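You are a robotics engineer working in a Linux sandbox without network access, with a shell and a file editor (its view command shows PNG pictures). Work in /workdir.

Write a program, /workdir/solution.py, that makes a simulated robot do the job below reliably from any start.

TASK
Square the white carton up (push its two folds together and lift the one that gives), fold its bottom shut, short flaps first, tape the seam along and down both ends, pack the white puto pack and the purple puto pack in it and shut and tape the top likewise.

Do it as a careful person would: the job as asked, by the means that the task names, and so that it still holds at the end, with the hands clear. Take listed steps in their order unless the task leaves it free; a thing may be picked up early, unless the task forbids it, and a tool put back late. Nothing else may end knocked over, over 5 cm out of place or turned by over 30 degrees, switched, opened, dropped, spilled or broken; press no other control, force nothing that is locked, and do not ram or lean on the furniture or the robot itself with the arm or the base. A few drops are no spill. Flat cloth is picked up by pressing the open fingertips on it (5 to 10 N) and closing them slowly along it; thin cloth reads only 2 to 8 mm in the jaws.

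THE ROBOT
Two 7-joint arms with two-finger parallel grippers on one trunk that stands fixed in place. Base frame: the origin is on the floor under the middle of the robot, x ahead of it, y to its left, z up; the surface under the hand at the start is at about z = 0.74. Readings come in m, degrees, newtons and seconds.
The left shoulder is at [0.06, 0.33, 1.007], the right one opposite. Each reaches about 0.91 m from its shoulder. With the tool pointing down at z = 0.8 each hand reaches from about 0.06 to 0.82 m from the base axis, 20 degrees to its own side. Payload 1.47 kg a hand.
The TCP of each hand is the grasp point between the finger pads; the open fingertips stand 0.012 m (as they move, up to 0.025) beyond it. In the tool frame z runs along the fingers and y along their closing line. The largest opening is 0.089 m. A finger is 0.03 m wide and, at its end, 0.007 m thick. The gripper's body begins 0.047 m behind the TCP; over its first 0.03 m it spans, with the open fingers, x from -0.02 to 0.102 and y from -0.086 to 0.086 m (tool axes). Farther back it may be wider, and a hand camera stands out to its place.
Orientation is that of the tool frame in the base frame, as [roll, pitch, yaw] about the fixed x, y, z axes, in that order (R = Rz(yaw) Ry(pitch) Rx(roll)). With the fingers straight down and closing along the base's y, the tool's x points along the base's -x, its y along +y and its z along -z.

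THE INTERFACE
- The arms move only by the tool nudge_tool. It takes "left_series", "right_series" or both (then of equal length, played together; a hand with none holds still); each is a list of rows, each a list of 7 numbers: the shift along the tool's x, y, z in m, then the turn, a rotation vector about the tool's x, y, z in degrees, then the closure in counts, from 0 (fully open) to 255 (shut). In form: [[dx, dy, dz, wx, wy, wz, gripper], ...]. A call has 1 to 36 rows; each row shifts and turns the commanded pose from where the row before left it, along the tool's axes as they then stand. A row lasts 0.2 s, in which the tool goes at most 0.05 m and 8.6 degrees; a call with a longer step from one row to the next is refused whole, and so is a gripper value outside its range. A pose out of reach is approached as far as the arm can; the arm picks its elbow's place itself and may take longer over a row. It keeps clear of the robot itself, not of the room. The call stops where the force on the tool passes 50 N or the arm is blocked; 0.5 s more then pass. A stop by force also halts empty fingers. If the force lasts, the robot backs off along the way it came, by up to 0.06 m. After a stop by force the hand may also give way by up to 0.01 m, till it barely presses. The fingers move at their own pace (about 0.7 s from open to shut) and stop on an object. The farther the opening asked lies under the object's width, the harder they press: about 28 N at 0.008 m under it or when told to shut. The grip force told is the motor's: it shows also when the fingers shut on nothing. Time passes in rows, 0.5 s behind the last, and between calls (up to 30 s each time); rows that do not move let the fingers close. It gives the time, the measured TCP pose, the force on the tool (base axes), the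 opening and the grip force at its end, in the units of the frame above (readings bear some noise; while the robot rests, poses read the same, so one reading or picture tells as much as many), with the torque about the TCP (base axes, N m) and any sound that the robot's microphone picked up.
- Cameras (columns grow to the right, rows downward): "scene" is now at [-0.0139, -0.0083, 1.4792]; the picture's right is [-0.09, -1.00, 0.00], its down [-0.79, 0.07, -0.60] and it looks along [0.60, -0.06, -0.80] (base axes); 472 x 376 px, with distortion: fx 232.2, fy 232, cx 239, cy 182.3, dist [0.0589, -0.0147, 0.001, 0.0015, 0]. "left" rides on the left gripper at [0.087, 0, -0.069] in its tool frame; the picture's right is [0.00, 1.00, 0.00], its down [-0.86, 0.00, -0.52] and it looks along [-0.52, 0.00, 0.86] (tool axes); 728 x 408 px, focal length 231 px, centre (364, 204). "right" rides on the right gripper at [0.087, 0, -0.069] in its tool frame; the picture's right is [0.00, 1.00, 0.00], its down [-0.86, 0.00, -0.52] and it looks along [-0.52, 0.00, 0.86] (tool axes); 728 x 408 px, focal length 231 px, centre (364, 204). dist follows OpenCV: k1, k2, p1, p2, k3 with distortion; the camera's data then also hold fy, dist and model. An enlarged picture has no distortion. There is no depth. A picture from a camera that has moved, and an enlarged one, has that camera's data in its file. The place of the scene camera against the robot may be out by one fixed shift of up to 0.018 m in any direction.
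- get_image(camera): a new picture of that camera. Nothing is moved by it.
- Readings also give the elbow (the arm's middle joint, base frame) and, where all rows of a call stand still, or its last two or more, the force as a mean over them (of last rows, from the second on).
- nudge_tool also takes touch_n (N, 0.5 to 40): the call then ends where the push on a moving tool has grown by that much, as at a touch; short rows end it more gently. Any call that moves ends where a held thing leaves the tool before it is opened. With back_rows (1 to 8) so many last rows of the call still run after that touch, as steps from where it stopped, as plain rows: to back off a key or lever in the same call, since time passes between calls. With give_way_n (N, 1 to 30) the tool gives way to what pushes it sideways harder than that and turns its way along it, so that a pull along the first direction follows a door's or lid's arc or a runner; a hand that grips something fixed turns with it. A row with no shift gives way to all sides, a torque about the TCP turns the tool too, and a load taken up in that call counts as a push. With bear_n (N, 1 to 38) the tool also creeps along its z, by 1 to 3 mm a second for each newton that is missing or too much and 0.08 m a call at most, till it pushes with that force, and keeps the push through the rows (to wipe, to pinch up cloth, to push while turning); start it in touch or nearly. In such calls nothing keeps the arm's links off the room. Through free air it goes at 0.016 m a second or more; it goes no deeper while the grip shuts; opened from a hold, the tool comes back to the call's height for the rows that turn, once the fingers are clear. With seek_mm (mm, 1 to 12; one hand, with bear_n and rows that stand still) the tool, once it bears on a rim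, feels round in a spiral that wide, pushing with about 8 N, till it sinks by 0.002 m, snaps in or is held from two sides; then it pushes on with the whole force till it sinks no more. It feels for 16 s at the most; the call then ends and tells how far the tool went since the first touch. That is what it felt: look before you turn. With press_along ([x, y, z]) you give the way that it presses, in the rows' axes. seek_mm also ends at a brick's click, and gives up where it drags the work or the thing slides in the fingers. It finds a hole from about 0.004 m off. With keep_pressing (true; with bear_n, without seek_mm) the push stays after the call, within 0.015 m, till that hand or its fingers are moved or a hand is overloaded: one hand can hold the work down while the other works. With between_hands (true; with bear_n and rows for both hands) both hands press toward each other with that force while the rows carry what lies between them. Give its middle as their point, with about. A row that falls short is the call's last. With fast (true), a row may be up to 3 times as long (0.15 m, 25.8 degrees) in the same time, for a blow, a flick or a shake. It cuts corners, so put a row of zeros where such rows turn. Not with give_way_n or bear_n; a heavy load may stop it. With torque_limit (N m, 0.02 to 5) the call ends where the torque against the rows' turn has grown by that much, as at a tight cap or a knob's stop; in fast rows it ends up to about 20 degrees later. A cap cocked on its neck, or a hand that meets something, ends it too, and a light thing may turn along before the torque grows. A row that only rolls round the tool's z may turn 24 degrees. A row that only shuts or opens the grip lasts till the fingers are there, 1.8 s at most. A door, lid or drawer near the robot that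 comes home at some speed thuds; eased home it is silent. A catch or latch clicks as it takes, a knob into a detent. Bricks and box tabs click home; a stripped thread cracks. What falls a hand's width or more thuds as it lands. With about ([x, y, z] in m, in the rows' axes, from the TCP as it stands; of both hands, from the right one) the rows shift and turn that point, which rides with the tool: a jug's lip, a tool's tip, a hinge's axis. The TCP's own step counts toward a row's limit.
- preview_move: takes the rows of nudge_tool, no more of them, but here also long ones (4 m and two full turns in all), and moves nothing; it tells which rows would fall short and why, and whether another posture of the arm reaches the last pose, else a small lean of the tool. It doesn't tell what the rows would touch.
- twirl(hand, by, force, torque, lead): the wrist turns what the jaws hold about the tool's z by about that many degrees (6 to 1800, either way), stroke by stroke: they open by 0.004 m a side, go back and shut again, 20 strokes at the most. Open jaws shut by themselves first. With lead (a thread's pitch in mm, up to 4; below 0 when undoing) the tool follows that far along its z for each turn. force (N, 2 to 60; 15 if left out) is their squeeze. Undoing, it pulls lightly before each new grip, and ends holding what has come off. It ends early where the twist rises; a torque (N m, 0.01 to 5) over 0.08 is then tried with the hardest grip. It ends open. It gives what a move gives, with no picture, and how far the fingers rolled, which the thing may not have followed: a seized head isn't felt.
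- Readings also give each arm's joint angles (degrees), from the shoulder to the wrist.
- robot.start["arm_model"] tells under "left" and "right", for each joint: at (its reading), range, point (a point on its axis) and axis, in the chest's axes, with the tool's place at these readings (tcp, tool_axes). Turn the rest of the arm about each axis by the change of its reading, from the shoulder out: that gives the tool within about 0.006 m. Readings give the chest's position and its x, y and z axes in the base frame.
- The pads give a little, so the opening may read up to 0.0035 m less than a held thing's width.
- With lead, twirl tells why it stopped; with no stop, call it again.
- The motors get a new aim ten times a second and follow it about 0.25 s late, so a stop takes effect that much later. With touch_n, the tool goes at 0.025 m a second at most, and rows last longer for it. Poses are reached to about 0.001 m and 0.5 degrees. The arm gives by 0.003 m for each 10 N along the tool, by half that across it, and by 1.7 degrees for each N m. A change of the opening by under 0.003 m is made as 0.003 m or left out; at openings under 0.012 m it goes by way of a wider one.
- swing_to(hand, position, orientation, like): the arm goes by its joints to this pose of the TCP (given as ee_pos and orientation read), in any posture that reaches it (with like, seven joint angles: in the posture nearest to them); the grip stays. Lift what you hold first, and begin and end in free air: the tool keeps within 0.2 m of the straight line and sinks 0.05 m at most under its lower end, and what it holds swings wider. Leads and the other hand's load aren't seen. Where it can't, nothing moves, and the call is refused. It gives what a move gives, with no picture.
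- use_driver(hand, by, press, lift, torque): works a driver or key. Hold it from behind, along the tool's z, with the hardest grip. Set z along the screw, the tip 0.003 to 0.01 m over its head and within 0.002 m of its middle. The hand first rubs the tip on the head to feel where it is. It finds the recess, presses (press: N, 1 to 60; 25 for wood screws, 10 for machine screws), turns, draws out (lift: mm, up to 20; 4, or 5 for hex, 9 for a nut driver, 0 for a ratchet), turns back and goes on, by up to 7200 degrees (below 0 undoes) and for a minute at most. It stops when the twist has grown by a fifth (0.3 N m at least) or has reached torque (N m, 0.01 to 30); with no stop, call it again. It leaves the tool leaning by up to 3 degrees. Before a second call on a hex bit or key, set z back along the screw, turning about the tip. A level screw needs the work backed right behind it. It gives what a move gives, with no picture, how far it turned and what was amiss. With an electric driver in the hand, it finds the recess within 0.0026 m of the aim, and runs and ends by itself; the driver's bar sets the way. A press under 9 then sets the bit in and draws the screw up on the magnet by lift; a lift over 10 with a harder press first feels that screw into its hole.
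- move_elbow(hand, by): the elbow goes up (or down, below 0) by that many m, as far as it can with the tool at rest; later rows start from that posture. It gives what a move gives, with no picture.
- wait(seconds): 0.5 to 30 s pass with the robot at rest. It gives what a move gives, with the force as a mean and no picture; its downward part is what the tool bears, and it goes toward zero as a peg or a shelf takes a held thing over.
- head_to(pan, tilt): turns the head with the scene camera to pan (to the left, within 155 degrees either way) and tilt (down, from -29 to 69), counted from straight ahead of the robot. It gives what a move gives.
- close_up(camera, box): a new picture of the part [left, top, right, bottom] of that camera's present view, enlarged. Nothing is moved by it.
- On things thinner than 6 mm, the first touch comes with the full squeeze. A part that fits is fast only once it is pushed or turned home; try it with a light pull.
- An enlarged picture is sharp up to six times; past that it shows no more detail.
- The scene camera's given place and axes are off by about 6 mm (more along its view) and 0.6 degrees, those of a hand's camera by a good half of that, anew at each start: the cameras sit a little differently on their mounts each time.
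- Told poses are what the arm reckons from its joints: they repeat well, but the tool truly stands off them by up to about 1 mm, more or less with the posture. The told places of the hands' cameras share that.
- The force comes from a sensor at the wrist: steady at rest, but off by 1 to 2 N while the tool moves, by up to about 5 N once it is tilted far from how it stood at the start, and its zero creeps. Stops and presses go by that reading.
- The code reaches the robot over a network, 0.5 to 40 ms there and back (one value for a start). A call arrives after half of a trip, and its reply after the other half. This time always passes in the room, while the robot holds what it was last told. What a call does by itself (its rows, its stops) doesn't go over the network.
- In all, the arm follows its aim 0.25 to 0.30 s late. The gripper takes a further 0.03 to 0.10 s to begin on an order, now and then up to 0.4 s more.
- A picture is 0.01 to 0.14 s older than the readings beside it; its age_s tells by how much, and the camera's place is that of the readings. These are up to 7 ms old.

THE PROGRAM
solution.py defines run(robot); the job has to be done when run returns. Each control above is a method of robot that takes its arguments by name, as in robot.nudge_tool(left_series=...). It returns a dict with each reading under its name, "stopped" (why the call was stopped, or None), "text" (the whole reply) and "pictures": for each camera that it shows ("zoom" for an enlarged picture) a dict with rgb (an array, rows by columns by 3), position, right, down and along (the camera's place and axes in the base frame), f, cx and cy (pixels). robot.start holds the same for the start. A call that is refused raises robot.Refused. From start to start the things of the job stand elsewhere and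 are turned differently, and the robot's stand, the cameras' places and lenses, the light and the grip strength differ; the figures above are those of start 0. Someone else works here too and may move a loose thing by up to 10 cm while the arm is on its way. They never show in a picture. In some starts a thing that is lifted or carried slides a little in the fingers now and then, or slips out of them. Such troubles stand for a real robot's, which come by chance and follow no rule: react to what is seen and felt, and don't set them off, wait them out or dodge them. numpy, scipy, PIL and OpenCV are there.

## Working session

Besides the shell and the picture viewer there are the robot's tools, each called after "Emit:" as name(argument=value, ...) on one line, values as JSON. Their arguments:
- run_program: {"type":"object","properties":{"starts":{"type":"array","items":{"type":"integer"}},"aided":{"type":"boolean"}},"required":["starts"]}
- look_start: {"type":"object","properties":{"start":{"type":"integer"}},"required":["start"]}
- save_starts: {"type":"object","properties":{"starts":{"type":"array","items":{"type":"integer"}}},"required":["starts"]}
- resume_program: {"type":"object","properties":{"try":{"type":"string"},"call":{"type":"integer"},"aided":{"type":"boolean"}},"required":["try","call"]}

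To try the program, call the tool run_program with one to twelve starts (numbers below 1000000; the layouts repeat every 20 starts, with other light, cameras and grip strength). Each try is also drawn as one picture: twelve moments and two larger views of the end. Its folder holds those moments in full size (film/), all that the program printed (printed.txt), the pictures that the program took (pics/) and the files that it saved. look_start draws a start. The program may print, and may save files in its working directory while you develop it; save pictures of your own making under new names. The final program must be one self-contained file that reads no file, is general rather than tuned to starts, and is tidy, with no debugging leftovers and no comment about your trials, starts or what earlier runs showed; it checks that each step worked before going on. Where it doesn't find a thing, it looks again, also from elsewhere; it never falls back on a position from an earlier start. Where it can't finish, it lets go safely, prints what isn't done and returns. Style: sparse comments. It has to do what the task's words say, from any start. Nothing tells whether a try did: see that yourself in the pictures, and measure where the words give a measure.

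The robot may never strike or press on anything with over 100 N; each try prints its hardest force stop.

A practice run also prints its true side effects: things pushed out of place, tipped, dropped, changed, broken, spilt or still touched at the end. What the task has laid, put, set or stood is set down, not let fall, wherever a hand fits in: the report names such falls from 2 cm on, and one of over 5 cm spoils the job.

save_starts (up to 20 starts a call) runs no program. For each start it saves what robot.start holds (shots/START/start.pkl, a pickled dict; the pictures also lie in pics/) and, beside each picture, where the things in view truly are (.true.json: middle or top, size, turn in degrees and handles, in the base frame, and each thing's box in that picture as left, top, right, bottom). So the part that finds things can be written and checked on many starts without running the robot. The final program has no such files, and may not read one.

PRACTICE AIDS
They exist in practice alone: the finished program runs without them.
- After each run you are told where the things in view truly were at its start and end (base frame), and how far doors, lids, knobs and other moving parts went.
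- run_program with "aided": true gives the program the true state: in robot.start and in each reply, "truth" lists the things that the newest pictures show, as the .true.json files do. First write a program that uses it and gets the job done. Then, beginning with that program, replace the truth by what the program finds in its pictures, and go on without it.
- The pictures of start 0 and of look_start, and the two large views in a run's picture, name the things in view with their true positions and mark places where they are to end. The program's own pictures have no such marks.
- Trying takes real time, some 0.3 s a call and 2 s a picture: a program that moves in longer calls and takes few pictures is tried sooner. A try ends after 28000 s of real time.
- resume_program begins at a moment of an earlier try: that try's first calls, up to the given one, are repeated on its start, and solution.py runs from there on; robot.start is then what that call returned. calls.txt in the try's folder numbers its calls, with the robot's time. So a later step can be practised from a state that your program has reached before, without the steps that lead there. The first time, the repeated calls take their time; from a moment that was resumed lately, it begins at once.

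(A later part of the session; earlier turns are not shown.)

```bash
cd /workdir; cat dev/src/b_eyes.py
```

```text
# ---- the things

CAMERAS = (*HANDS, "scene")
PACKS, GUN = ("white pack", "purple pack"), "tape gun"
BUN = 0.048                               # from one bun of a pack to the next
FORWARD = frame(-Z, X)                    # tool down, its camera on the far side
HELD = turn(Y, -46.5) @ FORWARD           # the tool on the gun, whose tail then bears on the palm
ROLLER = vec(0.1415, -0.0505, 0.030)      # in the gun's frame: x to the nose, z off its plate
HANDLE, BUTT, ROLL = vec(-0.058, -0.017, 0.0294), vec(-0.128, -0.017, 0.03), vec(0.035, 0.011, 0.051)
LYING = ("right way up", "over")
OPEN, SHUT = (0, 0, 0, 0), (90, 90, 90, 90)


def gun_shape(plate):
    outline = np.array([(-0.041, -0.032), (0.144, -0.058), (0.148, -0.04), (0.06, 0.024), (-0.041, 0.024)])
    return [Prism(RED, oblong(-0.152, -0.026, -0.028, -0.006), 0.014, 0.044), Prism(plate, outline, 0, 0.003),
            Prism(AMBER, disc(*ROLL[:2], 0.055, 20), 0.005, 0.05), Prism(HUB, disc(*ROLL[:2], 0.038, 20), 0.004, 0.051)]


def pack_shape(hue):
    buns = BUN * np.arange(-1.5, 2)
    return ([Prism(CARD, oblong(-0.099, 0.099, -0.029, 0.029), 0, 0.015)]
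            + [Prism(hue, disc(x, 0, 0.023, 10), 0.02, 0.024) for x in buns]
            + [Prism(YELLOW, disc(x, 0, 0.008, 6), 0.039, 0.04) for x in buns if hue == CARD])


# How each loose thing may lie: its shape, its axes and the height of its origin.
STANCES = {"white pack": {"right way up": (pack_shape(CARD), np.eye(3), 0)},
           "purple pack": {"right way up": (pack_shape(PURPLE), np.eye(3), 0)},
           GUN: {"right way up": (gun_shape(OTHER), np.eye(3), 0),
                 "over": (gun_shape(CARD), turn(X, 180), 0.056),
                 "on roll and butt": (gun_shape(OTHER), turn(Y, -22) @ turn(X, -90), 0.052),
                 "on roll and nose": (gun_shape(OTHER), turn(Y, 50) @ turn(X, -90), 0.089),
                 "on nose and butt": (gun_shape(OTHER), turn(Y, -7) @ turn(X, 90), 0.046)}}


class Place:
    """Where and how a loose thing lies."""

    def __init__(self, centre, yaw, stance="right way up", score=1.0, view=None):
        self.centre, self.yaw, self.stance = vec(centre[0], centre[1], TABLE), yaw, stance
        self.score, self.view = score, view

    def near(self, other, distance):
        return np.linalg.norm(self.centre - other.centre) < distance

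    def of_gun(self, point):
        """Where a point of the gun's frame is, keeping its height."""
        lying = STANCES[GUN][self.stance][1] @ point
        return self.centre + turn(Z, self.yaw) @ vec(*lying[:2], point[2])


class Box(Place):
    """The carton, with the angles of its front flaps (near, right, far, left when on top) and back flaps."""

    HEIGHTS = {"flat": 0.004, "lying": 0.078, "inverted": 0.1255, "upright": 0.0515}

    def __init__(self, centre, yaw, stance, flaps=OPEN, back=0):
        super().__init__(centre, yaw, stance)
        self.flaps, self.back = flaps, back
        self.far, self.left = heading(yaw), heading(yaw + 90)
        self.height = self.HEIGHTS[stance]
        self.top = self.centre + (self.height + 0.05) * Z
        self.face = self.top + 0.0015 * Z

    def at(self, centre, yaw):
        return Box(centre, yaw, self.stance, self.flaps, self.back)

    def folded(self, flaps):
        return Box(self.centre, self.yaw, self.stance, flaps, self.back)

    def shape(self):
        axis, across = (-X, Z) if self.stance in ("flat", "lying") else (Z, X)
        skew = 2 if self.stance == "flat" else 90
        rise, middle = 0.153 * (sin(skew) * across - cos(skew) * Y), self.height * Z
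        corners = [middle + side * 0.1115 * Y + level * rise / 2 for side, level in ((1, -1), (-1, -1), (-1, 1), (1, 1))]
        panels = []
        for a, b, angle in zip(corners, np.roll(corners, -1, 0), self.flaps):
            along, half, centre = unit(b - a), np.linalg.norm(b - a) / 2, (a + b) / 2
            inward = np.cross(along, axis) * np.sign(np.cross(along, axis) @ (middle - a))
            hinge = (0.05 if half > 0.1 else 0.047) * axis
            for origin, way, length, width in (
                    (centre - 0.05 * axis, axis, 0.1, half),
                    (centre + hinge, cos(angle) * axis + sin(angle) * inward, 0.0755, half - 0.002),
                    (centre - hinge, sin(self.back) * inward - cos(self.back) * axis, 0.0755, half - 0.002)):
                panels.append(Prism(CARD, oblong(0, length, -width, width), -0.0015, 0.0015,
                                    np.column_stack([way, along, np.cross(way, along)]), origin))
        return panels


class Eyes:
    """Finds the things in pictures and judges the work on the carton."""

    def __init__(self, robot):
        self.robot = robot
        self.scene_shift, self.bias = np.zeros(3), np.zeros(3)
        self.casts = {camera: np.zeros(2) for camera in CAMERAS}

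    def view(self, camera):
        picture = self.robot.get_image(camera=camera)["pictures"][camera]
        return View(picture, self.scene_shift * (camera == "scene"), self.casts[camera])

    def balance(self, flat):
        """Takes each camera's colour cast from the white of the flat carton."""
        line = flat.centre + np.outer(np.linspace(-0.14, 0.14, 15), flat.left)
        for camera, view in zip(CAMERAS, self.views):
            light, *hue = (view.read(layer, line, np.outer(np.linspace(-0.08, 0.08, 9), flat.far))
                           for layer in (LIGHT, RED_GREEN, GREEN_BLUE))
            lit = light > np.nan_to_num(light).max() - 0.4
            if lit.sum() > 20:
                self.casts[camera] += WOOD + np.median(np.array(hue)[:, lit], 1) - HUES[CARD]

    def pack(self, name, around, least=0.68):
        """A pack near that point, known by its row of four buns with a yellow strip on each; None if it isn't seen."""
        view, cell = self.view("left"), 0.002
        ticks = cell * np.arange(-160, 161)
        plan = lambda layer: view.read(layer, around + 0.04 * Z + np.outer(ticks, Y), np.outer(ticks, X))
        ring = np.float32(abs(np.hypot(*np.mgrid[-9:10, -9:10]) - 8) < 1)
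        about = lambda values: cv2.filter2D(np.nan_to_num(values), -1, ring / ring.sum())
        yellow = np.nan_to_num(plan(YELLOW))
        strip = np.maximum(cv2.GaussianBlur(yellow, (0, 0), 2) - about(yellow), 0)
        purple = np.clip(3 * about(plan(PURPLE)), 0, 1)
        body = purple if name == "purple pack" else np.clip(2 * about(plan(CARD)), 0, 1) * (1 - purple)
        buns = np.where(np.isnan(plan(LIGHT)), 0.3, body * (0.2 + 0.75 * np.tanh(12 * strip) + 0.3 * strip))
        best = Place(around, 0, score=0)
        for yaw in np.arange(-90, 90, 1.5):
            row = sum(weight * cv2.warpAffine(buns, np.c_[np.eye(2), k * BUN / cell * heading(yaw)[1::-1]], buns.shape)
                      for k, weight in zip(np.arange(-2.5, 3), (-0.1, 0.25, 0.25, 0.25, 0.25, -0.1)))
            if row.max() > best.score:
                i, j = np.unravel_index(row.argmax(), row.shape)
                best = Place(around + vec(ticks[i], ticks[j], 0), yaw, score=row.max())
        return best if best.score > least else None

    def gun(self, camera):
        """The tape gun, in whichever way it lies; None if it isn't seen."""
        view = self.view(camera)
        around, best = view.red_patch(), None
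        for stance, (shape, axes, height) in STANCES.items() if around is not None else ():
            fit = match(shape, [view], around + height * Z, 0, 0.15, 180, axes)
            fit = match(shape, [view], *fit[1:], 0.06, 10, axes)
            score, at, yaw = refine(shape, view, *fit[1:], axes)
            if score > (best.score if best else 0.11):
                best = Place(at, wrap(yaw), stance, score, view)
        return best

    @staticmethod
    def table_end(gun):
        """How far the table goes to the right of the gun."""
        ys = gun.centre[1] - np.arange(0.08, 0.35, 0.004)
        line = np.array([(gun.centre[0], y, TABLE) for y in ys])
        grey = np.nan_to_num(gun.view.read(CARD, line, np.outer(np.linspace(0, 0.15, 9), X))).mean(0) > 0.3
        return ys[grey.argmax() if grey.any() else -1]

    def search(self, box):
        """Roughly where the carton is, looked for over the whole width of the table."""
        views = [self.view(camera) for camera in CAMERAS]
        _, at, yaw = max((match(box.shape(), views, vec(0.47, y, TABLE), 0, 0.25, 90) for y in (-0.3, 0.1)), key=lambda fit: fit[0])
        return box.at(at, yaw)

    def carton(self, *guesses):
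        """The guess that the carton is most like, at the place where it is seen; None if it isn't."""
        self.views = [self.view(camera) for camera in CAMERAS]
        fits = []
        for box in guesses:
            shape = box.shape()
            _, at, yaw = match(shape, self.views, box.centre, box.yaw, 0.15, 36)
            _, at, yaw = match(shape, self.views, at, yaw, 0.024, 6, shading=0.7)
            scores, places, yaws = zip(*(refine(shape, view, at, yaw, stages=((0.009, 2.5, 0.8), (0.004, 1.2, 0.8)))
                                         for view in self.views))
            fits.append((np.mean(scores), box, places, yaws))
        score, box, places, yaws = max(fits, key=lambda fit: fit[0])
        if score < 0.11:
            return None
        centre = (places[0] + places[1]) / 2 - self.bias
        for view, place in zip(self.views, places):
            view.origin += centre - place
        self.scene_shift = np.clip(self.scene_shift + centre - places[2], -0.035, 0.035)
        return box.at(centre, (yaws[0] + yaws[1]) / 2)

    def moved(self, box):
        views = [self.view(camera) for camera in CAMERAS]
        score, at, _ = match(box.shape(), views, box.centre, box.yaw, 0.12, 18)
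        return np.linalg.norm(at - box.centre) > 0.02 and score > 1.4 * match(box.shape(), views, box.centre, box.yaw, 0.01, 2)[0]

    def reversed(self, flat):
        """Whether the slots between the flat carton's upper flaps lie right of its middle."""
        line = flat.centre + 0.006 * Z + np.outer(np.r_[-0.12:-0.055:14j, 0.055:0.12:14j], flat.far)

        def darkness(side):
            shifts = np.outer(0.035 * side + np.linspace(-0.012, 0.012, 25), flat.left)
            light = [np.nan_to_num(view.read(LIGHT, line, shifts)).mean(1) for view in self.views[:2]]
            return (np.median(light, 1) - np.min(light, 1)).sum()

        return darkness(-1) > 2 * darkness(1)

    def flap(self, box, out):
        """The angle at which the free edge of the flap on that side shows best."""
        half, width, low = (0.0765, 0.1, 0) if abs(out @ box.far) > 0.5 else (0.1115, 0.06, 0.003)
        hinge = box.top + half * out - low * Z + np.outer(np.linspace(-width, width, 20), np.cross(Z, out))
        return max(range(-20, 101, 5),
                   key=lambda a: sum(view.contrast(hinge + 0.0755 * (cos(a) * Z - sin(a) * out)) for view in self.views))

    def taped(self, box):
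        """Whether tape covers the seam and runs down both ends."""
        astride = np.outer((-0.008, 0.008), box.far)
        for view, out in zip(self.views, (box.left, -box.left)):
            seam = box.face + np.outer(np.linspace(0, 0.1, 20), out)
            tail = box.face + 0.113 * out - np.outer(np.linspace(0.015, 0.035, 10), Z)
            if min((view.read(AMBER, line, astride) > 0.25).mean() for line in (seam, tail)) < 0.85:
                return False
        return True

    def inside(self, name, box, side):
        """Whether the left camera sees the pack's buns along that wall of the carton."""
        line = box.centre + 0.04 * Z + np.outer(np.linspace(-0.09, 0.09, 46), box.left)
        shifts = np.outer(side * np.linspace(0.015, 0.06, 16), box.far)
        hue, least = (PURPLE, 0.3) if name == "purple pack" else (YELLOW, 0.05)
        return np.nan_to_num(self.view("left").read(hue, line, shifts)).mean(1).max() > least

    def held_gun(self, p, R):
        """The tool's axes in the frame of the gun that it holds, and the hub's place in the tool's frame."""
        view = self.view("right")
        axes = min((turn(Y, pitch) @ HELD for pitch in np.arange(-30, 30, 0.5)), key=lambda a: view.hub(R @ a[2])[1])
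        hub, miss = view.hub(R @ axes[2])
        if miss > 0.03:
            raise Trouble("the tape gun isn't seen in the hand")
        return axes, R.T @ (hub - p)
```

```bash
cd /workdir; sed -n 1,400p dev/src/c_job.py
```

```text
# ---- the job

END, TAIL = 0.113, 0.048                  # half the seam, and the tape's length down each end
WALL, TOP = 6.0, 7.0                      # the roller's press in N
TAKING_POSTURE = (-30, 14, 2, 143, 130, 27, -157)
TAPING_POSTURE = (46, -54, -28, 140, -38, 48, -156)
BRACING_POSTURE = (-22, 100, 100, 85, -50, 72, -68)


def by_tip(point, R, *grip, tip=TIP):
    return (point - tip * R[:, 2], R, *grip)


def leaning(out, lean, x):
    """The tool pointing down with its body leaning towards out."""
    return frame(-cos(lean) * Z - sin(lean) * out, x)


class Job:
    def __init__(self, robot):
        self.hands, self.eyes = Hands(robot), Eyes(robot)
        self.places, self.offered = {}, set()
        self.box = self.intended = self.hold = None

    # ---- looking

    def overhead(self, at):
        return vec(np.clip(at[0] - 0.04, 0.3, 0.62), max(at[1], self.hands.wall + 0.12), TABLE + 0.32), turn(Y, -31) @ FORWARD, 0

    def make_way(self, h, at):
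        """Takes the other hand out of the way of a hand that is to go there."""
        other = HANDS[h == "left"]
        if SIDE[other] * (self.hands.aim[other][0][1] - at[1]) < 0.28:
            self.hands.travel({other: [self.overhead(vec(0.48, at[1] + 0.36 * SIDE[other]))]})

    def find(self, name):
        """Looks down on the thing: where it was last seen, then from one place after another."""
        stations = [vec(0.48, y, TABLE) for y in ((-0.45, -0.15, 0.15) if name == GUN else (0.2, 0.5, -0.1))]
        sightings = []
        for at in ([self.places[name].centre] if name in self.places else []) + stations:
            for _ in range(2):
                h = HANDS[int(at[1] < (-0.02 if name == GUN else -0.12))]
                self.make_way(h, at)
                self.hands.travel({h: [self.overhead(at)]})
                seen = self.eyes.thing(name, h, at, wide=True)
                sightings += [seen] * bool(seen)
                if not seen or name != GUN or np.linalg.norm(seen.centre - at) < 0.08:
                    break
                at = seen.centre
            if any(place.score > 0.3 for place in sightings):
                break
        if not sightings:
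            raise Trouble(f"the {name} is nowhere to be seen")
        self.places[name] = max(sightings, key=lambda place: place.score)
        return self.places[name]

    def look(self):
        """Finds the carton with a hand camera at each end: as it was meant to become, or else as it was."""
        guesses = [box for box in (self.intended, self.box) if box]
        for back in (0, 0, 0.06):
            x, y, _ = guesses[0].centre
            self.hands.travel({h: [(vec(x - back, np.clip(y, -0.16, 0.05) + 0.26 * SIDE[h], 1.08 + back),
                                    leaning(SIDE[h] * Y, 15, SIDE[h] * Y), 0)] for h in HANDS})
            seen = self.eyes.carton(*guesses)
            if seen and seen.near(guesses[0], 0.05):
                break
            guesses = [seen] if seen else [self.eyes.search(box) for box in guesses]
        if not seen:
            raise Trouble("the carton is nowhere to be seen")
        self.box, self.intended = seen, None
        return seen

    def approach(self, paths):
        self.hands.travel(paths)
        if self.eyes.moved(self.box):
            raise Trouble("the carton has been moved")

    def survey(self):
        hands = self.hands
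        hands.shift({h: (1.08 - hands.aim[h][0][2]) * Z for h in HANDS})
        hands.travel({"left": [self.overhead(vec(0.48, 0.2))], "right": [self.overhead(vec(0.48, -0.45))]})
        self.box = self.eyes.search(Box(vec(0, 0), 0, "flat"))
        flat = self.look()
        self.eyes.balance(flat)
        if self.eyes.reversed(flat):
            self.box = flat.at(flat.centre, wrap(flat.yaw + 180))
        for name in PACKS:
            self.find(name)
        self.home = self.find(GUN)
        hands.wall = self.eyes.table_end(self.home)
        self.spot = vec(np.clip(flat.centre[0] - 0.02, 0.41, 0.50), -0.16, TABLE)
        self.bench = vec(min(self.spot[0], 0.48), -0.09, TABLE)
        self.stand = Place(vec(np.clip(self.home.centre[0], 0.49, self.spot[0] + 0.08), max(-0.5, hands.wall + 0.18)), 6.0)
        # The gun rises turned a little to the left, which keeps the wrist from straightening out.
        self.ascent = [self.on_gun(Place(self.stand.centre, 12.0), HANDLE, HELD, up) for up in (0.1, 0.26)]
        self.raised = vec(self.spot[0] + 0.025, -0.46, TABLE + 0.3), turn(Z, 6) @ HELD
        self.hanging = self.raised[0], frame(-X, -sin(4) * Y - cos(4) * Z) @ HELD

    # ---- the packs

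    def take_pack(self, name, height, offset=0.0):
        """Grips a pack with the TCP that high over its foot."""
        hands, level = self.hands, 0.17

        def grasp(z):
            R = frame(-Z, heading(wrap(self.places[name].yaw - 20, 180) + 20))
            return self.places[name].centre + z * Z - offset * R[:, 0], R, 0

        for _ in range(8):
            expected = self.places[name]
            self.make_way("left", expected.centre)
            hands.travel({"left": [grasp(level), grasp(height)]})
            seen = self.eyes.thing(name, "left", expected.centre)
            still = seen and seen.near(expected, 0.015)
            if still and level < 0.17:
                break
            level = 0.1 if still else 0.17
            if not seen:
                hands.shift({"left": 0.15 * Z})
            self.places[name] = seen or self.find(name)
        else:
            raise Trouble(f"the {name} isn't seen clearly")
        hands.go("left", grasp(0.075))
        if hands.go("left", grasp(height), touch=4, step=0.004):
            raise Trouble(f"a finger came down on the {name}")
        hands.close("left", 125)
        if abs(hands.gap("left") - 0.055) > 0.005:
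            raise Trouble(f"missed the {name}")
        hands.load["left"], self.held_at = name, height

    def set_pack(self, to):
        """Sets the pack down there, or further left if something is in the way."""
        hands, name = self.hands, self.hands.load["left"]
        for place in (to, to + 0.07 * Y, to + 0.14 * Y):
            p, R = hands.aim["left"]
            high = max(p[2], TABLE + self.held_at + 0.1)
            hands.go("left", (vec(*p[:2], high), R), (vec(*place[:2], high), FORWARD), (place + (self.held_at + 0.06) * Z, FORWARD))
            hands.go("left", (place + (self.held_at - 0.003) * Z, FORWARD), touch=7, step=0.005)
            if hands.pose("left")[0][2] < TABLE + self.held_at + 0.025:
                break
        hands.load["left"], self.places[name] = None, Place(place, 0.0)
        hands.close("left", 0)
        hands.shift({"left": 0.14 * Z})

    def park(self, name, y):
        self.take_pack(name, 0.031)
        self.set_pack(vec(self.bench[0] - 0.03, y, TABLE))

    def pack(self, name, side):
        """Lowers a pack beside a long wall, rolled and weaving so that the gripper passes between the flaps."""
        hands, box = self.hands, self.box
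        if name in self.offered and self.packed(name, side):
            return
        self.take_pack(name, 0.053, 0.012)
        out = side * box.far
        rolled = leaning(-out, 18, -box.left)
        edge = box.centre + 0.006 * Z + 0.0165 * out + 0.012 * box.left
        low = edge + 0.028 * (cos(18) * out + sin(18) * Z) - 0.053 * rolled[:, 2]
        way = [(low + up * Z - inward * out, rolled)
               for up, inward in ((0.2, 0.007), (0.075, 0.007), (0.06, 0.014), (0.03, 0.014), (0.018, 0.002), (-0.001, 0))]
        hands.shift({"left": 0.2 * Z})
        self.approach({"left": way})
        self.offered.add(name)
        hands.go("left", *way[1:], touch=6, step=0.005)
        if hands.pose("left")[0][2] > low[2] + 0.02:
            hands.go("left", *[pose for pose in way[::-1] if pose[0][2] > hands.aim["left"][0][2]], step=0.015)
            raise Trouble(f"the {name} caught on its way in")
        hands.load["left"] = None
        hands.close("left", closure(0.064))
        hands.shift({"left": 0.008 * Z})
        # The lower finger pushes the pack against the wall while the other passes over its lid.
        hands.close("left", closure(0.033))
        if hands.gap("left") > 0.04:
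            hands.close("left", closure(0.064))
        hands.go("left", way[3], way[2], way[0], step=0.015)
        if not self.packed(name, side):
            raise Trouble(f"the {name} isn't seen in the carton")
        self.look()

    def packed(self, name, side):
        box = self.box
        self.hands.travel({"left": [(box.centre + 0.27 * Z + 0.03 * box.left, leaning(box.left, 20, -box.left), 0)]})
        return self.eyes.inside(name, box, side)

    # ---- squaring

    def slide_flat(self):
        """Drags the flat carton under two fingertips until it lies square in front of the robot."""
        hands, place = self.hands, self.bench - 0.03 * Y
        stages = np.linspace(0, 1, 13)

        def at(h, s, z):
            line = heading(90 + np.clip(swivel / 2, -25, 25) + swivel * (np.clip(1.4 * s - 0.4, 0, 1) - 1))
            middle = flat.centre + (place - flat.centre) * min(1, 1.6 * s) - 0.0005 * abs(swivel) * sin(180 * s) * X
            return by_tip(middle + SIDE[h] * 0.11 * line + z * Z, leaning(SIDE[h] * line, 8, np.cross(line, Z)), 255)

        for _ in range(5):
            flat = self.box
            if np.linalg.norm(flat.centre - place) < 0.02 and abs(flat.yaw) < 6:
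                return
            swivel = np.clip(-flat.yaw, -80, 80)
            self.approach({h: [at(h, 0, 0.15)] + [at(h, s, 0.01) for s in stages[::2]] for h in HANDS})
            hands.move({h: [at(h, 0, 0.018)] for h in HANDS})
            height = {}
            for h in HANDS:
                if not hands.go(h, at(h, 0, 0.002), touch=2.5, step=0.002):
                    raise Trouble("the flat carton isn't under the fingers")
                height[h] = hands.aim[h][0][2] - at(h, 0, 0)[0][2] - 0.002
            hands.move({h: [at(h, 0, height[h])] for h in HANDS})
            hands.move({h: [at(h, s, height[h]) for s in stages] for h in HANDS}, step=0.012, twist=3)
            hands.move({h: [at(h, 1, 0.12)] for h in HANDS})
            self.box = flat.at(place, flat.yaw + swivel)
            self.look()
        raise Trouble("the flat carton doesn't follow the fingers")

    def square(self):
        """Pushes the folds together, lifts the right one and leads it past upright, since the card springs back."""
        if self.box.stance != "flat":
            return
        self.slide_flat()
        hands, flat = self.hands, self.box
        u = -flat.left

        def finger(h, point, lean):
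            return by_tip(point, leaning(-SIDE[h] * u, lean, flat.far), 255)

        lean = {"left": 8, "right": 10}
        beside = {h: flat.centre - SIDE[h] * 0.206 * u for h in HANDS}
        self.approach({h: [finger(h, beside[h] + z * Z, lean[h]) for z in (0.12, 0)] for h in HANDS})
        hands.move({h: [finger(h, beside[h] + 0.011 * Z, lean[h])] for h in HANDS})
        for h in HANDS:
            hands.shift({h: -0.017 * Z}, touch=3, step=0.002)
        hands.shift({"left": 0.012 * u + 0.0003 * Z, "right": 0.0055 * Z}, step=0.004)
        if not hands.shift({"right": -0.04 * u}, touch=4, step=0.002):
            raise Trouble("the flat carton isn't between the fingers")
        (stop, left_axes), (start, right_axes) = hands.aim["left"], hands.aim["right"]
        toe = stop + TIP * left_axes[:, 2]

        def fold(angle, press):
            return start + (0.15 - press) * (cos(angle) * u + sin(angle) * Z) - 0.15 * (cos(2) * u + sin(2) * Z), right_axes

        self.intended = Box(flat.centre - 0.075 * u, flat.yaw, "lying")
        hands.go("right", fold(2, 0.004), fold(7, 0.006), fold(8, 0.011), step=0.003)
        arc = ((15, 0.010, 8), (25, 0.007, 8), (40, 0.004, 8), (55, 0.003, 18), (70, 0.002, 27), (82, 0.002, 35), (92, 0.003, 41))
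        hands.move({"right": [fold(a, press) for a, press, _ in arc],
                    "left": [finger("left", toe + 0.008 * (sin(tilt) - sin(8)) * Z, tilt) for *_, tilt in arc]}, step=0.008, twist=3)
        for press in np.arange(0.007, 0.0135, 0.001):
            hands.go("right", fold(92, press), step=0.002)
            if hands.force("right")[2] > 7:
                break
        else:
            raise Trouble("the carton's fold slipped off the finger")
        hands.shift({"left": -0.04 * u + 0.02 * Z}, step=0.01)
        hands.shift({"left": -0.14 * u + 0.16 * Z})
        hands.go("right", *[fold(a, press) for a in range(96, 121, 4)], step=0.006)
        hands.go("right", *[fold(a, press) for a in (125, 130, 135, 140, 145)], step=0.002, touch=5)
        hands.wait(8)
        hands.go("right", *[fold(a, -0.002) for a in (130, 120, 110, 100, 90, 80)], step=0.008)
        hands.shift({"right": 0.03 * u + 0.08 * Z})
        if self.look().stance == "flat":
            raise Trouble("the carton fell flat again")

    # ---- turning over

    def push_left(self, distance):
        hands, box = self.hands, self.box
        R = leaning(-box.left, 30, -box.left)
        tip = lambda s, up=0.0: by_tip(box.top + (s - 0.125) * box.left + (up - 0.03) * Z, R, 255)
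        self.approach({"right": [tip(-0.02, 0.2), tip(-0.02), tip(distance)]})
        hands.go("right", tip(-0.02), tip(distance), step=0.01, touch=10)
        hands.shift({"right": 0.2 * Z - 0.02 * box.left})
        if self.look().near(box, 0.01):
            raise Trouble("the carton is too near the wall")

    def carry(self, stance, place):
        """Squeezes the carton by its ends and brings it to the place; for a new stance its near side turns up."""
        hands, box = self.hands, self.box
        roll = 90 * (stance != box.stance)
        after = Box(place, 0.0, stance, OPEN, max(box.back, box.flaps[0])) if roll else box.at(place, 0.0)
        if not roll and box.near(after, 0.012) and abs(box.yaw) < 4:
            return
        if box.centre[1] < hands.wall + 0.44:
            self.push_left(hands.wall + 0.47 - box.centre[1])
            return self.carry(stance, place)
        lifted = max(box.height, after.height) + (0.055 if roll else 0.002)
        middle = box.centre + (box.height + 0.008) * Z - (0.015 if roll and stance == "upright" else 0) * box.far
        aim = turn(box.left, -0.37 * roll) @ -Z

        def pinch(h, half, up=0.0):
            out = SIDE[h] * box.left
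            R = frame(cos(42) * aim - sin(42) * out, out)
            return middle + half * out + up * Z - R @ vec(-0.014, 0, 0.0238), R, 110

        def carried(pose, s, height):
            R = turn(Z, -box.yaw * s) @ turn(box.left, roll * s)
            centre = box.centre + s * (after.centre - box.centre) + height * Z
            return centre + R @ (pose[0] - box.centre - box.height * Z), R @ pose[1]

        stages = np.linspace(0, 1, 16)
        self.approach({h: [pinch(h, 0.18, 0.16), pinch(h, 0.15, 0.04), pinch(h, 0.125)]
                       + [carried(pinch(h, 0.11), s, lifted) for s in stages[::3]] for h in HANDS})
        hands.move({h: [pinch(h, 0.15, 0.04), pinch(h, 0.135)] for h in HANDS})
        # A push of this size only builds up once the carton has slid against the other hand.
        if not hands.move({h: [pinch(h, 0.10)] for h in HANDS}, touch=3, step=0.003):
            raise Trouble("the carton isn't between the hands")
        hands.shift({h: -0.0035 * SIDE[h] * box.left for h in HANDS})
        held, self.intended = dict(hands.aim), after
        over = min(lifted, after.height + 0.012)
        hands.move({h: [carried(held[h], s, lifted) for s in stages] + [carried(held[h], 1, over)] for h in HANDS},
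                   step=0.02, twist=6.1)
        hands.move({h: [carried(held[h], 1, after.height - (0.012 if roll else 0))] for h in HANDS}, touch=2, step=0.002)
        hands.shift({h: 0.012 * SIDE[h] * after.left for h in HANDS}, step=0.004)
        hands.shift({h: 0.04 * SIDE[h] * after.left + 0.14 * Z for h in HANDS})
        seen = self.look()
        if seen.stance != stance or not seen.near(after, 0.03):
            raise Trouble("the carton slipped from the hands")
        if roll and seen.near(after, 0.012):
            # The hands know better where they have set it than the cameras do.
            self.eyes.bias += seen.centre - after.centre
            self.box = seen.at(after.centre, seen.yaw)

    # ---- flaps

    def check_folded(self, flaps, *sides):
        self.box = self.box.folded(flaps)
        box = self.look()
        if min(self.eyes.flap(box, heading(box.yaw + side)) for side in sides) < 40:
            raise Trouble("a flap still stands up")

    def fold_short(self):
        self.carry(self.box.stance, self.bench)
        hands, box = self.hands, self.box

        def finger(h, angle, clear=0.0, reach=0.048):
            out = SIDE[h] * box.left
            R = leaning(out, 15, out)
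            normal, along = cos(angle) * out + sin(angle) * Z, cos(angle) * Z - sin(angle) * out
            hinge = box.top + 0.1115 * out - 0.003 * Z
            return by_tip(hinge + reach * along + normal * (0.0015 + clear + 0.016 * abs(R[:, 0] @ normal)), R, 255)

        self.approach({h: [finger(h, 0, 0.03, 0.11), finger(h, 120)] for h in HANDS})
        hands.move({h: [finger(h, 0, 0.025)] for h in HANDS})
        hands.move({h: [finger(h, a) for a in range(0, 121, 10)] for h in HANDS}, step=0.008)
        hands.wait(8)
        hands.move({h: [finger(h, a) for a in (105, 90, 75, 60)] for h in HANDS}, step=0.01)
        hands.shift({h: 0.1 * Z + 0.03 * SIDE[h] * box.left for h in HANDS})
        self.check_folded((0, 65, 0, 65), 90, -90)

    def on_edge(self, out, angle, press, lean, aside=0.0):
        """The shut fingertips bearing on a long flap's free edge, which folds it without sliding the carton."""
        box = self.box
        R = leaning(out, lean, -box.far)
        edge = box.top + 0.0765 * out + 0.0755 * (cos(angle) * Z - sin(angle) * out)
        return by_tip(edge + aside * out + press * R[:, 2], R, 255)

    def fold_near(self):
        """The left hand holds both short flaps down until the near long flap has passed over their edges."""
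        hands, box = self.hands, self.box
        R = leaning(box.far, 10, box.far)
        hold = lambda z, aside=0.0: by_tip(box.top + 0.028 * box.far + aside * box.left + z * Z, R, 0, tip=0.0123)
        edge = lambda angle, press: self.on_edge(-box.far, angle, press, 25)
        self.approach({"left": [hold(0.12, 0.2), hold(0.055), hold(0)], "right": [edge(0, -0.05), edge(88, 0)]})
        hands.move({"left": [hold(0.055, 0.08), hold(0.05)], "right": [edge(0, -0.03), edge(0, -0.012)]})
        hands.go("left", hold(-0.011), step=0.01)
        hands.go("right", edge(0, 0.003), step=0.004)
        hands.go("right", *[edge(a, 0.003) for a in range(5, 31, 5)], step=0.004)
        hands.go("left", hold(0.055), hold(0.06, 0.1), hold(0.12, 0.24))
        hands.go("right", *[edge(a, 0.003) for a in (36, 42, 50, 60, 70, 80)], step=0.007)
        self.let_rise(edge)
        self.check_folded((47, 87, 0, 87), 180)

    def fold_far(self):
        hands, box = self.hands, self.box
        edge = lambda angle, press: self.on_edge(box.far, angle, press, 3, 0.004)
        self.approach({"right": [edge(0, -0.05), edge(88, 0)]})
        hands.go("right", edge(0, -0.012))
        hands.go("right", edge(0, 0.003), step=0.004)
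        hands.go("right", *[edge(a, 0.003) for a in range(5, 86, 8)], step=0.006)
        self.let_rise(edge)
        self.check_folded((47, 87, 47, 87), 0)

    def let_rise(self, edge):
        self.hands.wait(4)
        self.hands.go("right", *[edge(a, -0.002) for a in (70, 55, 40)], step=0.012)
        self.hands.shift({"right": 0.09 * Z})

    # ---- handling the tape gun

    @staticmethod
    def on_gun(place, point, axes, up=0.0):
        return place.of_gun(point) + up * Z, turn(Z, place.yaw) @ axes

    def grip_gun(self, h, p, R):
        hands = self.hands
        hands.go(h, (p + 0.05 * Z, R, 130))
        if hands.go(h, (p, R), step=0.005, touch=5) and hands.aim[h][0][2] > p[2] + 0.004:
            raise Trouble("a finger came down on the tape gun")
        hands.close(h, 255)
```

```bash
cd /workdir; sed -n 400,730p dev/src/c_job.py
```

```text
        hands.close(h, 255)
        if abs(hands.gap(h) - 0.021) > 0.005:
            raise Trouble("missed the tape gun's handle")
        hands.load[h] = GUN

    def leave_gun(self, h, place):
        hands = self.hands
        hands.load[h], self.hold, self.places[GUN] = None, None, place
        hands.close(h, 130)
        hands.shift({h: -0.05 * hands.aim[h][1][:, 2] + 0.01 * Z}, step=0.015)
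        hands.shift({h: 0.22 * Z})

    def slide_gun(self, h, gun, place):
        """Slides the gun by its handle, turning it where there is room; it is lifted if the carton is in the way."""
        hands, swivel = self.hands, wrap(place.yaw - gun.yaw)
        lift = (self.box.height + 0.2) * ((gun.centre[1] - self.box.centre[1]) * (place.centre[1] - self.box.centre[1]) < 0)
        turning = [(Place(place.centre, gun.yaw + s * swivel), 0.001) for s in np.linspace(0, 1, 7)] * int(abs(swivel) > 45)
        stops = [(gun, 0.25), (gun, 0), *([(gun, lift), (place, lift), (place, 0.1)] if lift else turning), (place, 0.001)]
        paths = [[(*self.on_gun(at, HANDLE, turn(Z, side) @ FORWARD, up), 130) for at, up in stops] for side in (0, 180)]
        poses = paths[hands.easiest(h, paths)]
        hands.travel({h: poses})
        self.grip_gun(h, *poses[1][:2])
        hands.go(h, *[pose[:2] for pose in poses[2:]], step=0.012, twist=3)
        self.leave_gun(h, place)

    def drag_gun(self, h, gun, way):
        """Draws the gun along with the fingertips pressed on its roll, behind the knob; on edge, this topples it."""
        hands = self.hands
        x, y, _ = gun.of_gun(ROLL - 0.023 * Z) - 0.028 * unit(way) * (gun.stance in LYING)
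        R = leaning(unit(way), 15 if y > hands.wall + 0.07 else 28, unit(way))
        tip = lambda z, s=0: by_tip(vec(x, max(y, hands.wall + 0.025), TABLE + z) + s * way, R, 255)
        hands.travel({h: [tip(0.3), tip(0.05), tip(0.05, 1)]})
        if not hands.go(h, tip(0.035), touch=4, step=0.005):
            raise Trouble("the tape gun isn't under the fingers")
        for _ in range(3):
            hands.bear(h, -Z, 12, 0.5)
            if hands.shift({h: way / 3}, step=0.005, touch=20):
                break
        hands.shift({h: (TABLE + 0.32 - hands.aim[h][0][2]) * Z})
        self.places[GUN] = Place(gun.centre + way, gun.yaw)

    def upend_gun(self, h, gun, place):
        """Lets an overturned gun hang from its butt, turns it and lays it down nose first on its plate."""
        hands, length = self.hands, 0.284
        butt, ahead = gun.of_gun(BUTT), heading(place.yaw)
        nose = place.of_gun(BUTT) * (1, 1, 0) + length * ahead + TABLE * Z
        above, landing = vec(nose[0] - 0.2, nose[1], TABLE + 0.34), nose - 0.09 * ahead + 0.31 * Z

        def path(spin, side):
            axes = lambda s, tilt: turn(Z, gun.yaw + s * spin) @ turn(Y, tilt) @ turn(Z, side) @ FORWARD
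            lay = lambda a: (nose + length * (cos(a) * Z - sin(a) * ahead), axes(1, 60 * min(1, (84 - a) / 50)))
            hang = [(vec(*butt[:2], above[2]), axes(0, 0)), *[(above, axes(s, 30)) for s in np.linspace(0, 1, 7)],
                    (landing + 0.03 * Z, axes(1, 60)), (landing, axes(1, 60))]
            return [(butt + 0.25 * Z, axes(0, 0), 130), (butt, axes(0, 0)), *hang, lay(45), lay(84)], lay

        spin = wrap(place.yaw + 180 - gun.yaw)
        plans = [path(s, side) for side in (0, 180) for s in (spin, spin - np.copysign(360, spin))]
        poses, lay = plans[hands.easiest(h, [poses for poses, _ in plans])]
        hands.travel({h: poses})
        self.grip_gun(h, *poses[1])
        hands.go(h, *poses[2:-2], step=0.02, twist=5)
        if not hands.shift({h: -0.13 * Z}, touch=1.5, step=0.003):
            raise Trouble("the tape gun's nose finds no table")
        p = hands.aim[h][0]
        angle = np.degrees(np.arccos(min((p[2] - TABLE) / length, 0.97)))
        nose += p - lay(angle)[0] + (lay(angle)[0][2] - p[2]) * Z
        hands.go(h, *[lay(a) for a in np.linspace(angle, 80, 8)], step=0.012)
        hands.go(h, lay(84), touch=5, step=0.003)
        self.leave_gun(h, place)

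    def free_spot(self, point, back=0.2):
        """The nearest place, on the same side of the carton, where a hand has room to come down."""
        x, y, middle = np.clip(point[0], max(self.spot[0] - back, 0.3), self.spot[0] + 0.16), point[1], self.box.centre[1]
        if self.box.stance != "flat":
            y = min(y, middle - 0.21) if y < middle else max(y, middle + 0.21)
        return vec(x, max(y, self.hands.wall + 0.1), point[2])

    def toppling(self, gun):
        """The way to tip a gun that stands on edge: onto its plate if there is room."""
        way, roll = -0.08 * turn(Z, gun.yaw) @ STANCES[GUN][gun.stance][1][:, 2], gun.of_gun(ROLL)
        lack = lambda point: np.linalg.norm(self.free_spot(point, 0.04) - point)
        return way if lack(roll + way) <= lack(roll - way) + 0.01 else -way

    def place_gun(self, goal, tolerance=0.025):
        """Brings the gun to lie there on its plate, from wherever and however it lies."""
        for _ in range(12):
            gun = self.find(GUN)
            upright, beyond = gun.stance == "right way up", gun.centre[1] > self.box.centre[1]
            there = lambda place, off: upright and gun.near(place, off) and abs(wrap(gun.yaw - place.yaw)) < 8
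            if there(goal, tolerance):
                return
            # Left of the carton, the left hand first lays it within reach of the right one.
            relay = Place(vec(0.5, self.box.centre[1] + 0.25), 0)
            h, room = ("left", relay) if beyond and not there(relay, 0.04) else ("right", self.stand)
            grip = gun.of_gun(HANDLE if upright else BUTT)
            way, homeward = self.free_spot(grip) - grip, 0.07 * unit(room.centre + 0.03 * X - gun.centre)
            self.make_way(h, grip)
            try:
                if gun.stance not in LYING:
                    self.drag_gun(h, gun, self.toppling(gun))
                elif gun.score < 0.25:
                    self.drag_gun(h, gun, homeward)
                elif np.linalg.norm(way) > 0.015:
                    self.drag_gun(h, gun, unit(way) * min(np.linalg.norm(way) + 0.02, 0.12))
                elif upright:
                    self.slide_gun(h, gun, room if beyond or abs(wrap(gun.yaw - goal.yaw)) > 45 else goal)
                else:
                    self.upend_gun(h, gun, room)
            except OutOfReach:
                self.drag_gun(h, gun, homeward)
        raise Trouble("the tape gun won't lie as it should")

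    def take_gun(self):
        """Takes the gun and swings it nose down, beside the carton's right end."""
        hands, gun, self.hold = self.hands, self.places[GUN], (HANDLE, HELD)
        hands.go("right", (*self.ascent[0], 130))
        self.grip_gun("right", *self.on_gun(gun, *self.hold))
        axes, hub = self.eyes.held_gun(*hands.pose("right"))
        self.hub_error = hub - axes.T @ (ROLL - HANDLE)
        if np.linalg.norm(self.hub_error) > 0.025:
            self.leave_gun("right", gun)
            raise Trouble("the tape gun's handle is gripped in the wrong place")
        hands.go("right", self.on_gun(gun, *self.hold, 0.04), *self.ascent, self.raised, step=0.04)
        self.raised_posture = hands.joints("right")
        hands.adopt("right", TAPING_POSTURE, self.roller_at(-END - 0.06, 0.04, -2), self.hanging)
        if not self.regard_hold():
            raise Trouble("the tape gun has slid in the fingers")

    def regard_hold(self):
        """Measures how the gun now sits in the fingers; returns whether that is good enough to tape."""
        axes, hub = self.eyes.held_gun(*self.hands.pose("right"))
        self.hold = ROLL - axes @ (hub - self.hub_error), axes
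        return np.linalg.norm(self.hold[0] - HANDLE) < 0.015 and np.linalg.norm(rotvec(axes @ HELD.T)) < np.radians(10)

    def put_gun(self, clear=0.04):
        hands = self.hands
        p, R = hands.aim["right"]
        if np.linalg.norm(rotvec(R @ HELD.T)) > 1.5:
            across = [self.roller_at(-END - 0.06, clear, -2)] * int(p[1] > self.box.centre[1] - END - 0.09)
            hands.go("right", *across, self.hanging, step=0.04)
            hands.swing("right", *self.raised, self.raised_posture)
        self.regard_hold()
        descent = [pose for pose in self.ascent[::-1] if pose[0][2] < hands.aim["right"][0][2] + 0.05]
        hands.go("right", *descent, *[self.on_gun(self.stand, *self.hold, up) for up in (0.07, 0.02)], step=0.04)
        hands.go("right", self.on_gun(self.stand, *self.hold, -0.003), touch=7, step=0.005)
        self.leave_gun("right", self.stand)

    # ---- taping

    def roller_at(self, along, up, tilt):
        """The roller's middle over the seam; the handle tilts from upright towards the left."""
        box, (grip, axes) = self.box, self.hold
        G = frame(-box.far, -sin(tilt) * box.left - cos(tilt) * Z)
        return box.face + along * box.left + up * Z + self.bias - G @ (ROLLER - grip), G @ axes

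    def pressing(self, along, up, tilt, facing, force):
        """The roller pressed on a point of the seam that faces so many degrees up from the left."""
        normal, limp = vec(cos(facing), sin(facing)), vec(cos(tilt - 9.5), -sin(tilt - 9.5))
        give = force * (0.0005 * normal + 0.0012 * limp * (limp @ normal))
        return self.roller_at(*(vec(along, up) + 0.012 * normal - give), tilt)

    def roll(self, *stops, step=0.006):
        """Rolls through the stops and sets the press right at the last."""
        hands, (*_, tilt, facing, force) = self.hands, stops[-1]
        normal = cos(facing) * self.box.left + sin(facing) * Z
        give = 0.0005 + 0.0012 * cos(facing + tilt - 9.5) ** 2
        for _ in range(8):
            hands.go("right", *[self.pressing(*stop) for stop in stops], step=step, twist=4)
            lack = force - hands.force("right") @ normal
            if abs(lack) < 1.2:
                return
            self.bias, stops = self.bias - normal * np.clip(lack * give, -0.005, 0.005), stops[-1:]
        raise Trouble("the roller doesn't bear on the carton")

    def tape_first_end(self):
        """The left hand holds the long flaps shut while the tape goes up the right end and onto them."""
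        hands, box = self.hands, self.box
        R = leaning(box.left, 11, box.left)
        hold = lambda z: by_tip(box.face + 0.03 * box.left + z * Z, R, 82, tip=0.021)
        self.bias = np.zeros(3)
        hands.adopt("right", TAKING_POSTURE, *[self.on_gun(self.places[GUN], HANDLE, HELD, up) for up in (0, 0.05)], *self.ascent)
        self.approach({"left": [hold(0.12), hold(0)]})
        hands.go("left", hold(0.06))
        hands.go("left", hold(0), step=0.01)
        hands.bear("left", -Z, 13, 0.6)
        self.take_gun()
        hands.go("right", self.roller_at(-END - 0.03, -TAIL, -2))
        hands.tare("right")
        self.roll((-END, -TAIL, -2, 180, WALL), step=0.004)
        self.roll((-END, -0.03, -2, 180, WALL))
        self.roll((-END, -0.008, -2, 180, WALL))
        corner = [(-END + 0.001, 0, -2, facing, WALL) for facing in (180, 150, 120, 90)]
        self.roll(*corner, (-END + 0.009, 0, -2, 90, TOP), step=0.003)
        self.roll((-0.08, 0, -2, 90, TOP))
        self.roll((-0.055, 0, -2, 90, TOP))
        hands.shift({"left": 0.07 * Z + 0.03 * box.left})

    def tape_second_end(self):
        """Tapes along the seam and, with the left hand bracing the carton from behind, down the left end."""
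        hands, box = self.hands, self.box
        out = heading(box.yaw + 55)
        R = leaning(out, 60, -out)
        hold = lambda z: by_tip(box.face + 0.045 * box.far + 0.035 * box.left + (z + 0.014) * Z, R, 255)
        aside = hold(0.07)[0] + 0.02 * box.far + 0.06 * box.left, R, 255
        ready = vec(aside[0][0], 0.18, 1.1), R, 255
        hands.go("left", (ready[0] - 0.05 * X, hands.aim["left"][1], 255))
        hands.adopt("left", BRACING_POSTURE, hold(0), aside, ready, elbow=Y - 0.2 * Z)
        for along, tilt in ((-0.025, 9), (0.005, 20), (0.035, 30), (0.065, 40), (0.095, 50)):
            self.roll((along, 0, tilt, 90, TOP), step=0.012)
        try:
            hands.go("left", aside, hold(0.03), hold(0.008))
            hands.tare("left")
            hands.bear("left", -Z, 13, 0.7)
            self.roll_down_and_cut()
        finally:
            hands.go("left", hold(0.03), aside, ready)
        hands.go("right", self.roller_at(END + 0.04, 0.04, 32), self.roller_at(0, 0.04, 10))

    def roll_down_and_cut(self):
        hands = self.hands
        self.roll((END - 0.003, 0, 50, 90, TOP))
        hands.go("right", self.roller_at(END + 0.018, 0.011, 50), step=0.005)
        # The wall's rim would jam the roller, so the tape is dabbed on past it.
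        for up in (-0.003, -0.011, -0.02):
            hands.go("right", self.roller_at(END + 0.018, up, 50), step=0.005)
            self.roll((END, up, 50, 0, WALL), step=0.004)
            if up > -0.02:
                hands.go("right", self.roller_at(END + 0.018, up, 50), step=0.005)
        self.roll((END, -0.036, 50, 0, WALL))
        self.roll((END, -TAIL, 50, 0, WALL))
        # Raising the handle brings the blade onto the tape.
        for tilt, back in ((42, 0), (38, 0.002), (34, 0.005), (30, 0.008)):
            hands.go("right", self.pressing(END + back, -TAIL, tilt, 0, WALL), twist=3)
            if hands.heard("snap"):
                break
        self.intended = self.box.folded(SHUT)
        hands.go("right", self.roller_at(END + 0.035, -TAIL, 36), step=0.006)

    def tape(self):
        if not self.eyes.taped(self.box):
            self.place_gun(self.stand)
            self.carry(self.box.stance, self.spot)
            self.tape_first_end()
            self.tape_second_end()
            self.put_gun()
            if not self.eyes.taped(self.look()):
                raise Trouble("the tape doesn't cover the seam and both ends")
        self.box = self.box.folded(SHUT)

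    # ---- the whole of it

    def free_hand(self, h):
        """Lifts the hand clear, after putting down what it still holds."""
        hands = self.hands
        if abs(hands.gap(h) - (0.021 if hands.load[h] == GUN else 0.055)) > 0.005:
            hands.load[h] = None
        if hands.load[h] in PACKS:
            self.set_pack(self.places[hands.load[h]].centre)
        elif hands.load[h] and self.hold:
            self.bias = np.zeros(3)
            hands.shift({h: 0.003 * np.clip(hands.force(h), -8, 8)}, step=0.006)
            if hands.aim[h][0][1] > self.box.centre[1] - END - 0.09:
                hands.shift({h: max(0, self.roller_at(0, 0.09, 0)[0][2] - hands.aim[h][0][2]) * Z}, step=0.015)
            self.put_gun(0.09)
        elif hands.load[h]:
            hands.shift({h: (TABLE + 0.03 - hands.aim[h][0][2]) * Z}, touch=8, step=0.005)
            self.leave_gun(h, self.places[GUN])
        elif hands.aim[h][0][2] < TABLE + 0.32:
            hands.shift({h: -0.03 * hands.aim[h][1][:, 2]}, step=0.01)
            hands.shift({h: max(0, TABLE + 0.33 - hands.aim[h][0][2]) * Z})
        if h == "right" and hands.aim[h][0][1] > -0.1:
            hands.shift({h: (-0.25 - hands.aim[h][0][1]) * Y})

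    def back_off(self):
        for tries, h in itertools.product(range(3), HANDS):
            self.hold = self.hold if tries < 2 else None
            try:
                self.free_hand(h)
            except Trouble as why:
                print(f"backing off: {why}")

    def attempt(self, name, step, *how):
        for tries in range(1, 11):
            try:
                if tries > 1 and step != self.survey:
                    self.look()
                return step(*how)
            except Trouble as why:
                print(f"{name}: {why}")
                self.back_off()
        raise Trouble(f"gave up after {tries} tries")

    def steps(self):
        yield "find the things", self.survey
        yield "lay the tape gun ready", self.place_gun, self.stand
        for name, y in zip(sorted(PACKS, key=lambda n: -self.places[n].centre[1]), (0.48, 0.34)):
            yield f"set the {name} aside", self.park, name, y
        yield "square the carton", self.square
        yield "turn it bottom up", self.carry, "inverted", self.bench
        yield from self.shutting("bottom")
        yield "turn it on its side", self.carry, "lying", self.bench
        yield "stand it upright", self.carry, "upright", self.bench
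        for name, side in zip(PACKS, (1, -1)):
            yield f"pack the {name}", self.pack, name, side
        yield from self.shutting("top")
        yield "put the tape gun back", self.place_gun, self.home, 0.02

    def shutting(self, end):
        yield f"fold the short {end} flaps", self.fold_short
        yield f"fold the near {end} flap", self.fold_near
        yield f"fold the far {end} flap", self.fold_far
        yield f"tape the {end}", self.tape
        if end == "bottom":
            yield "lay the tape gun aside", self.place_gun, self.stand


def run(robot):
    job = Job(robot)
    for name, step, *how in job.steps():
        try:
            job.attempt(name, step, *how)
        except Trouble as why:
            print(f"Not done: {name} ({why}), nor the steps after it.")
            return
    print("The carton is squared, packed, shut and taped.")
```

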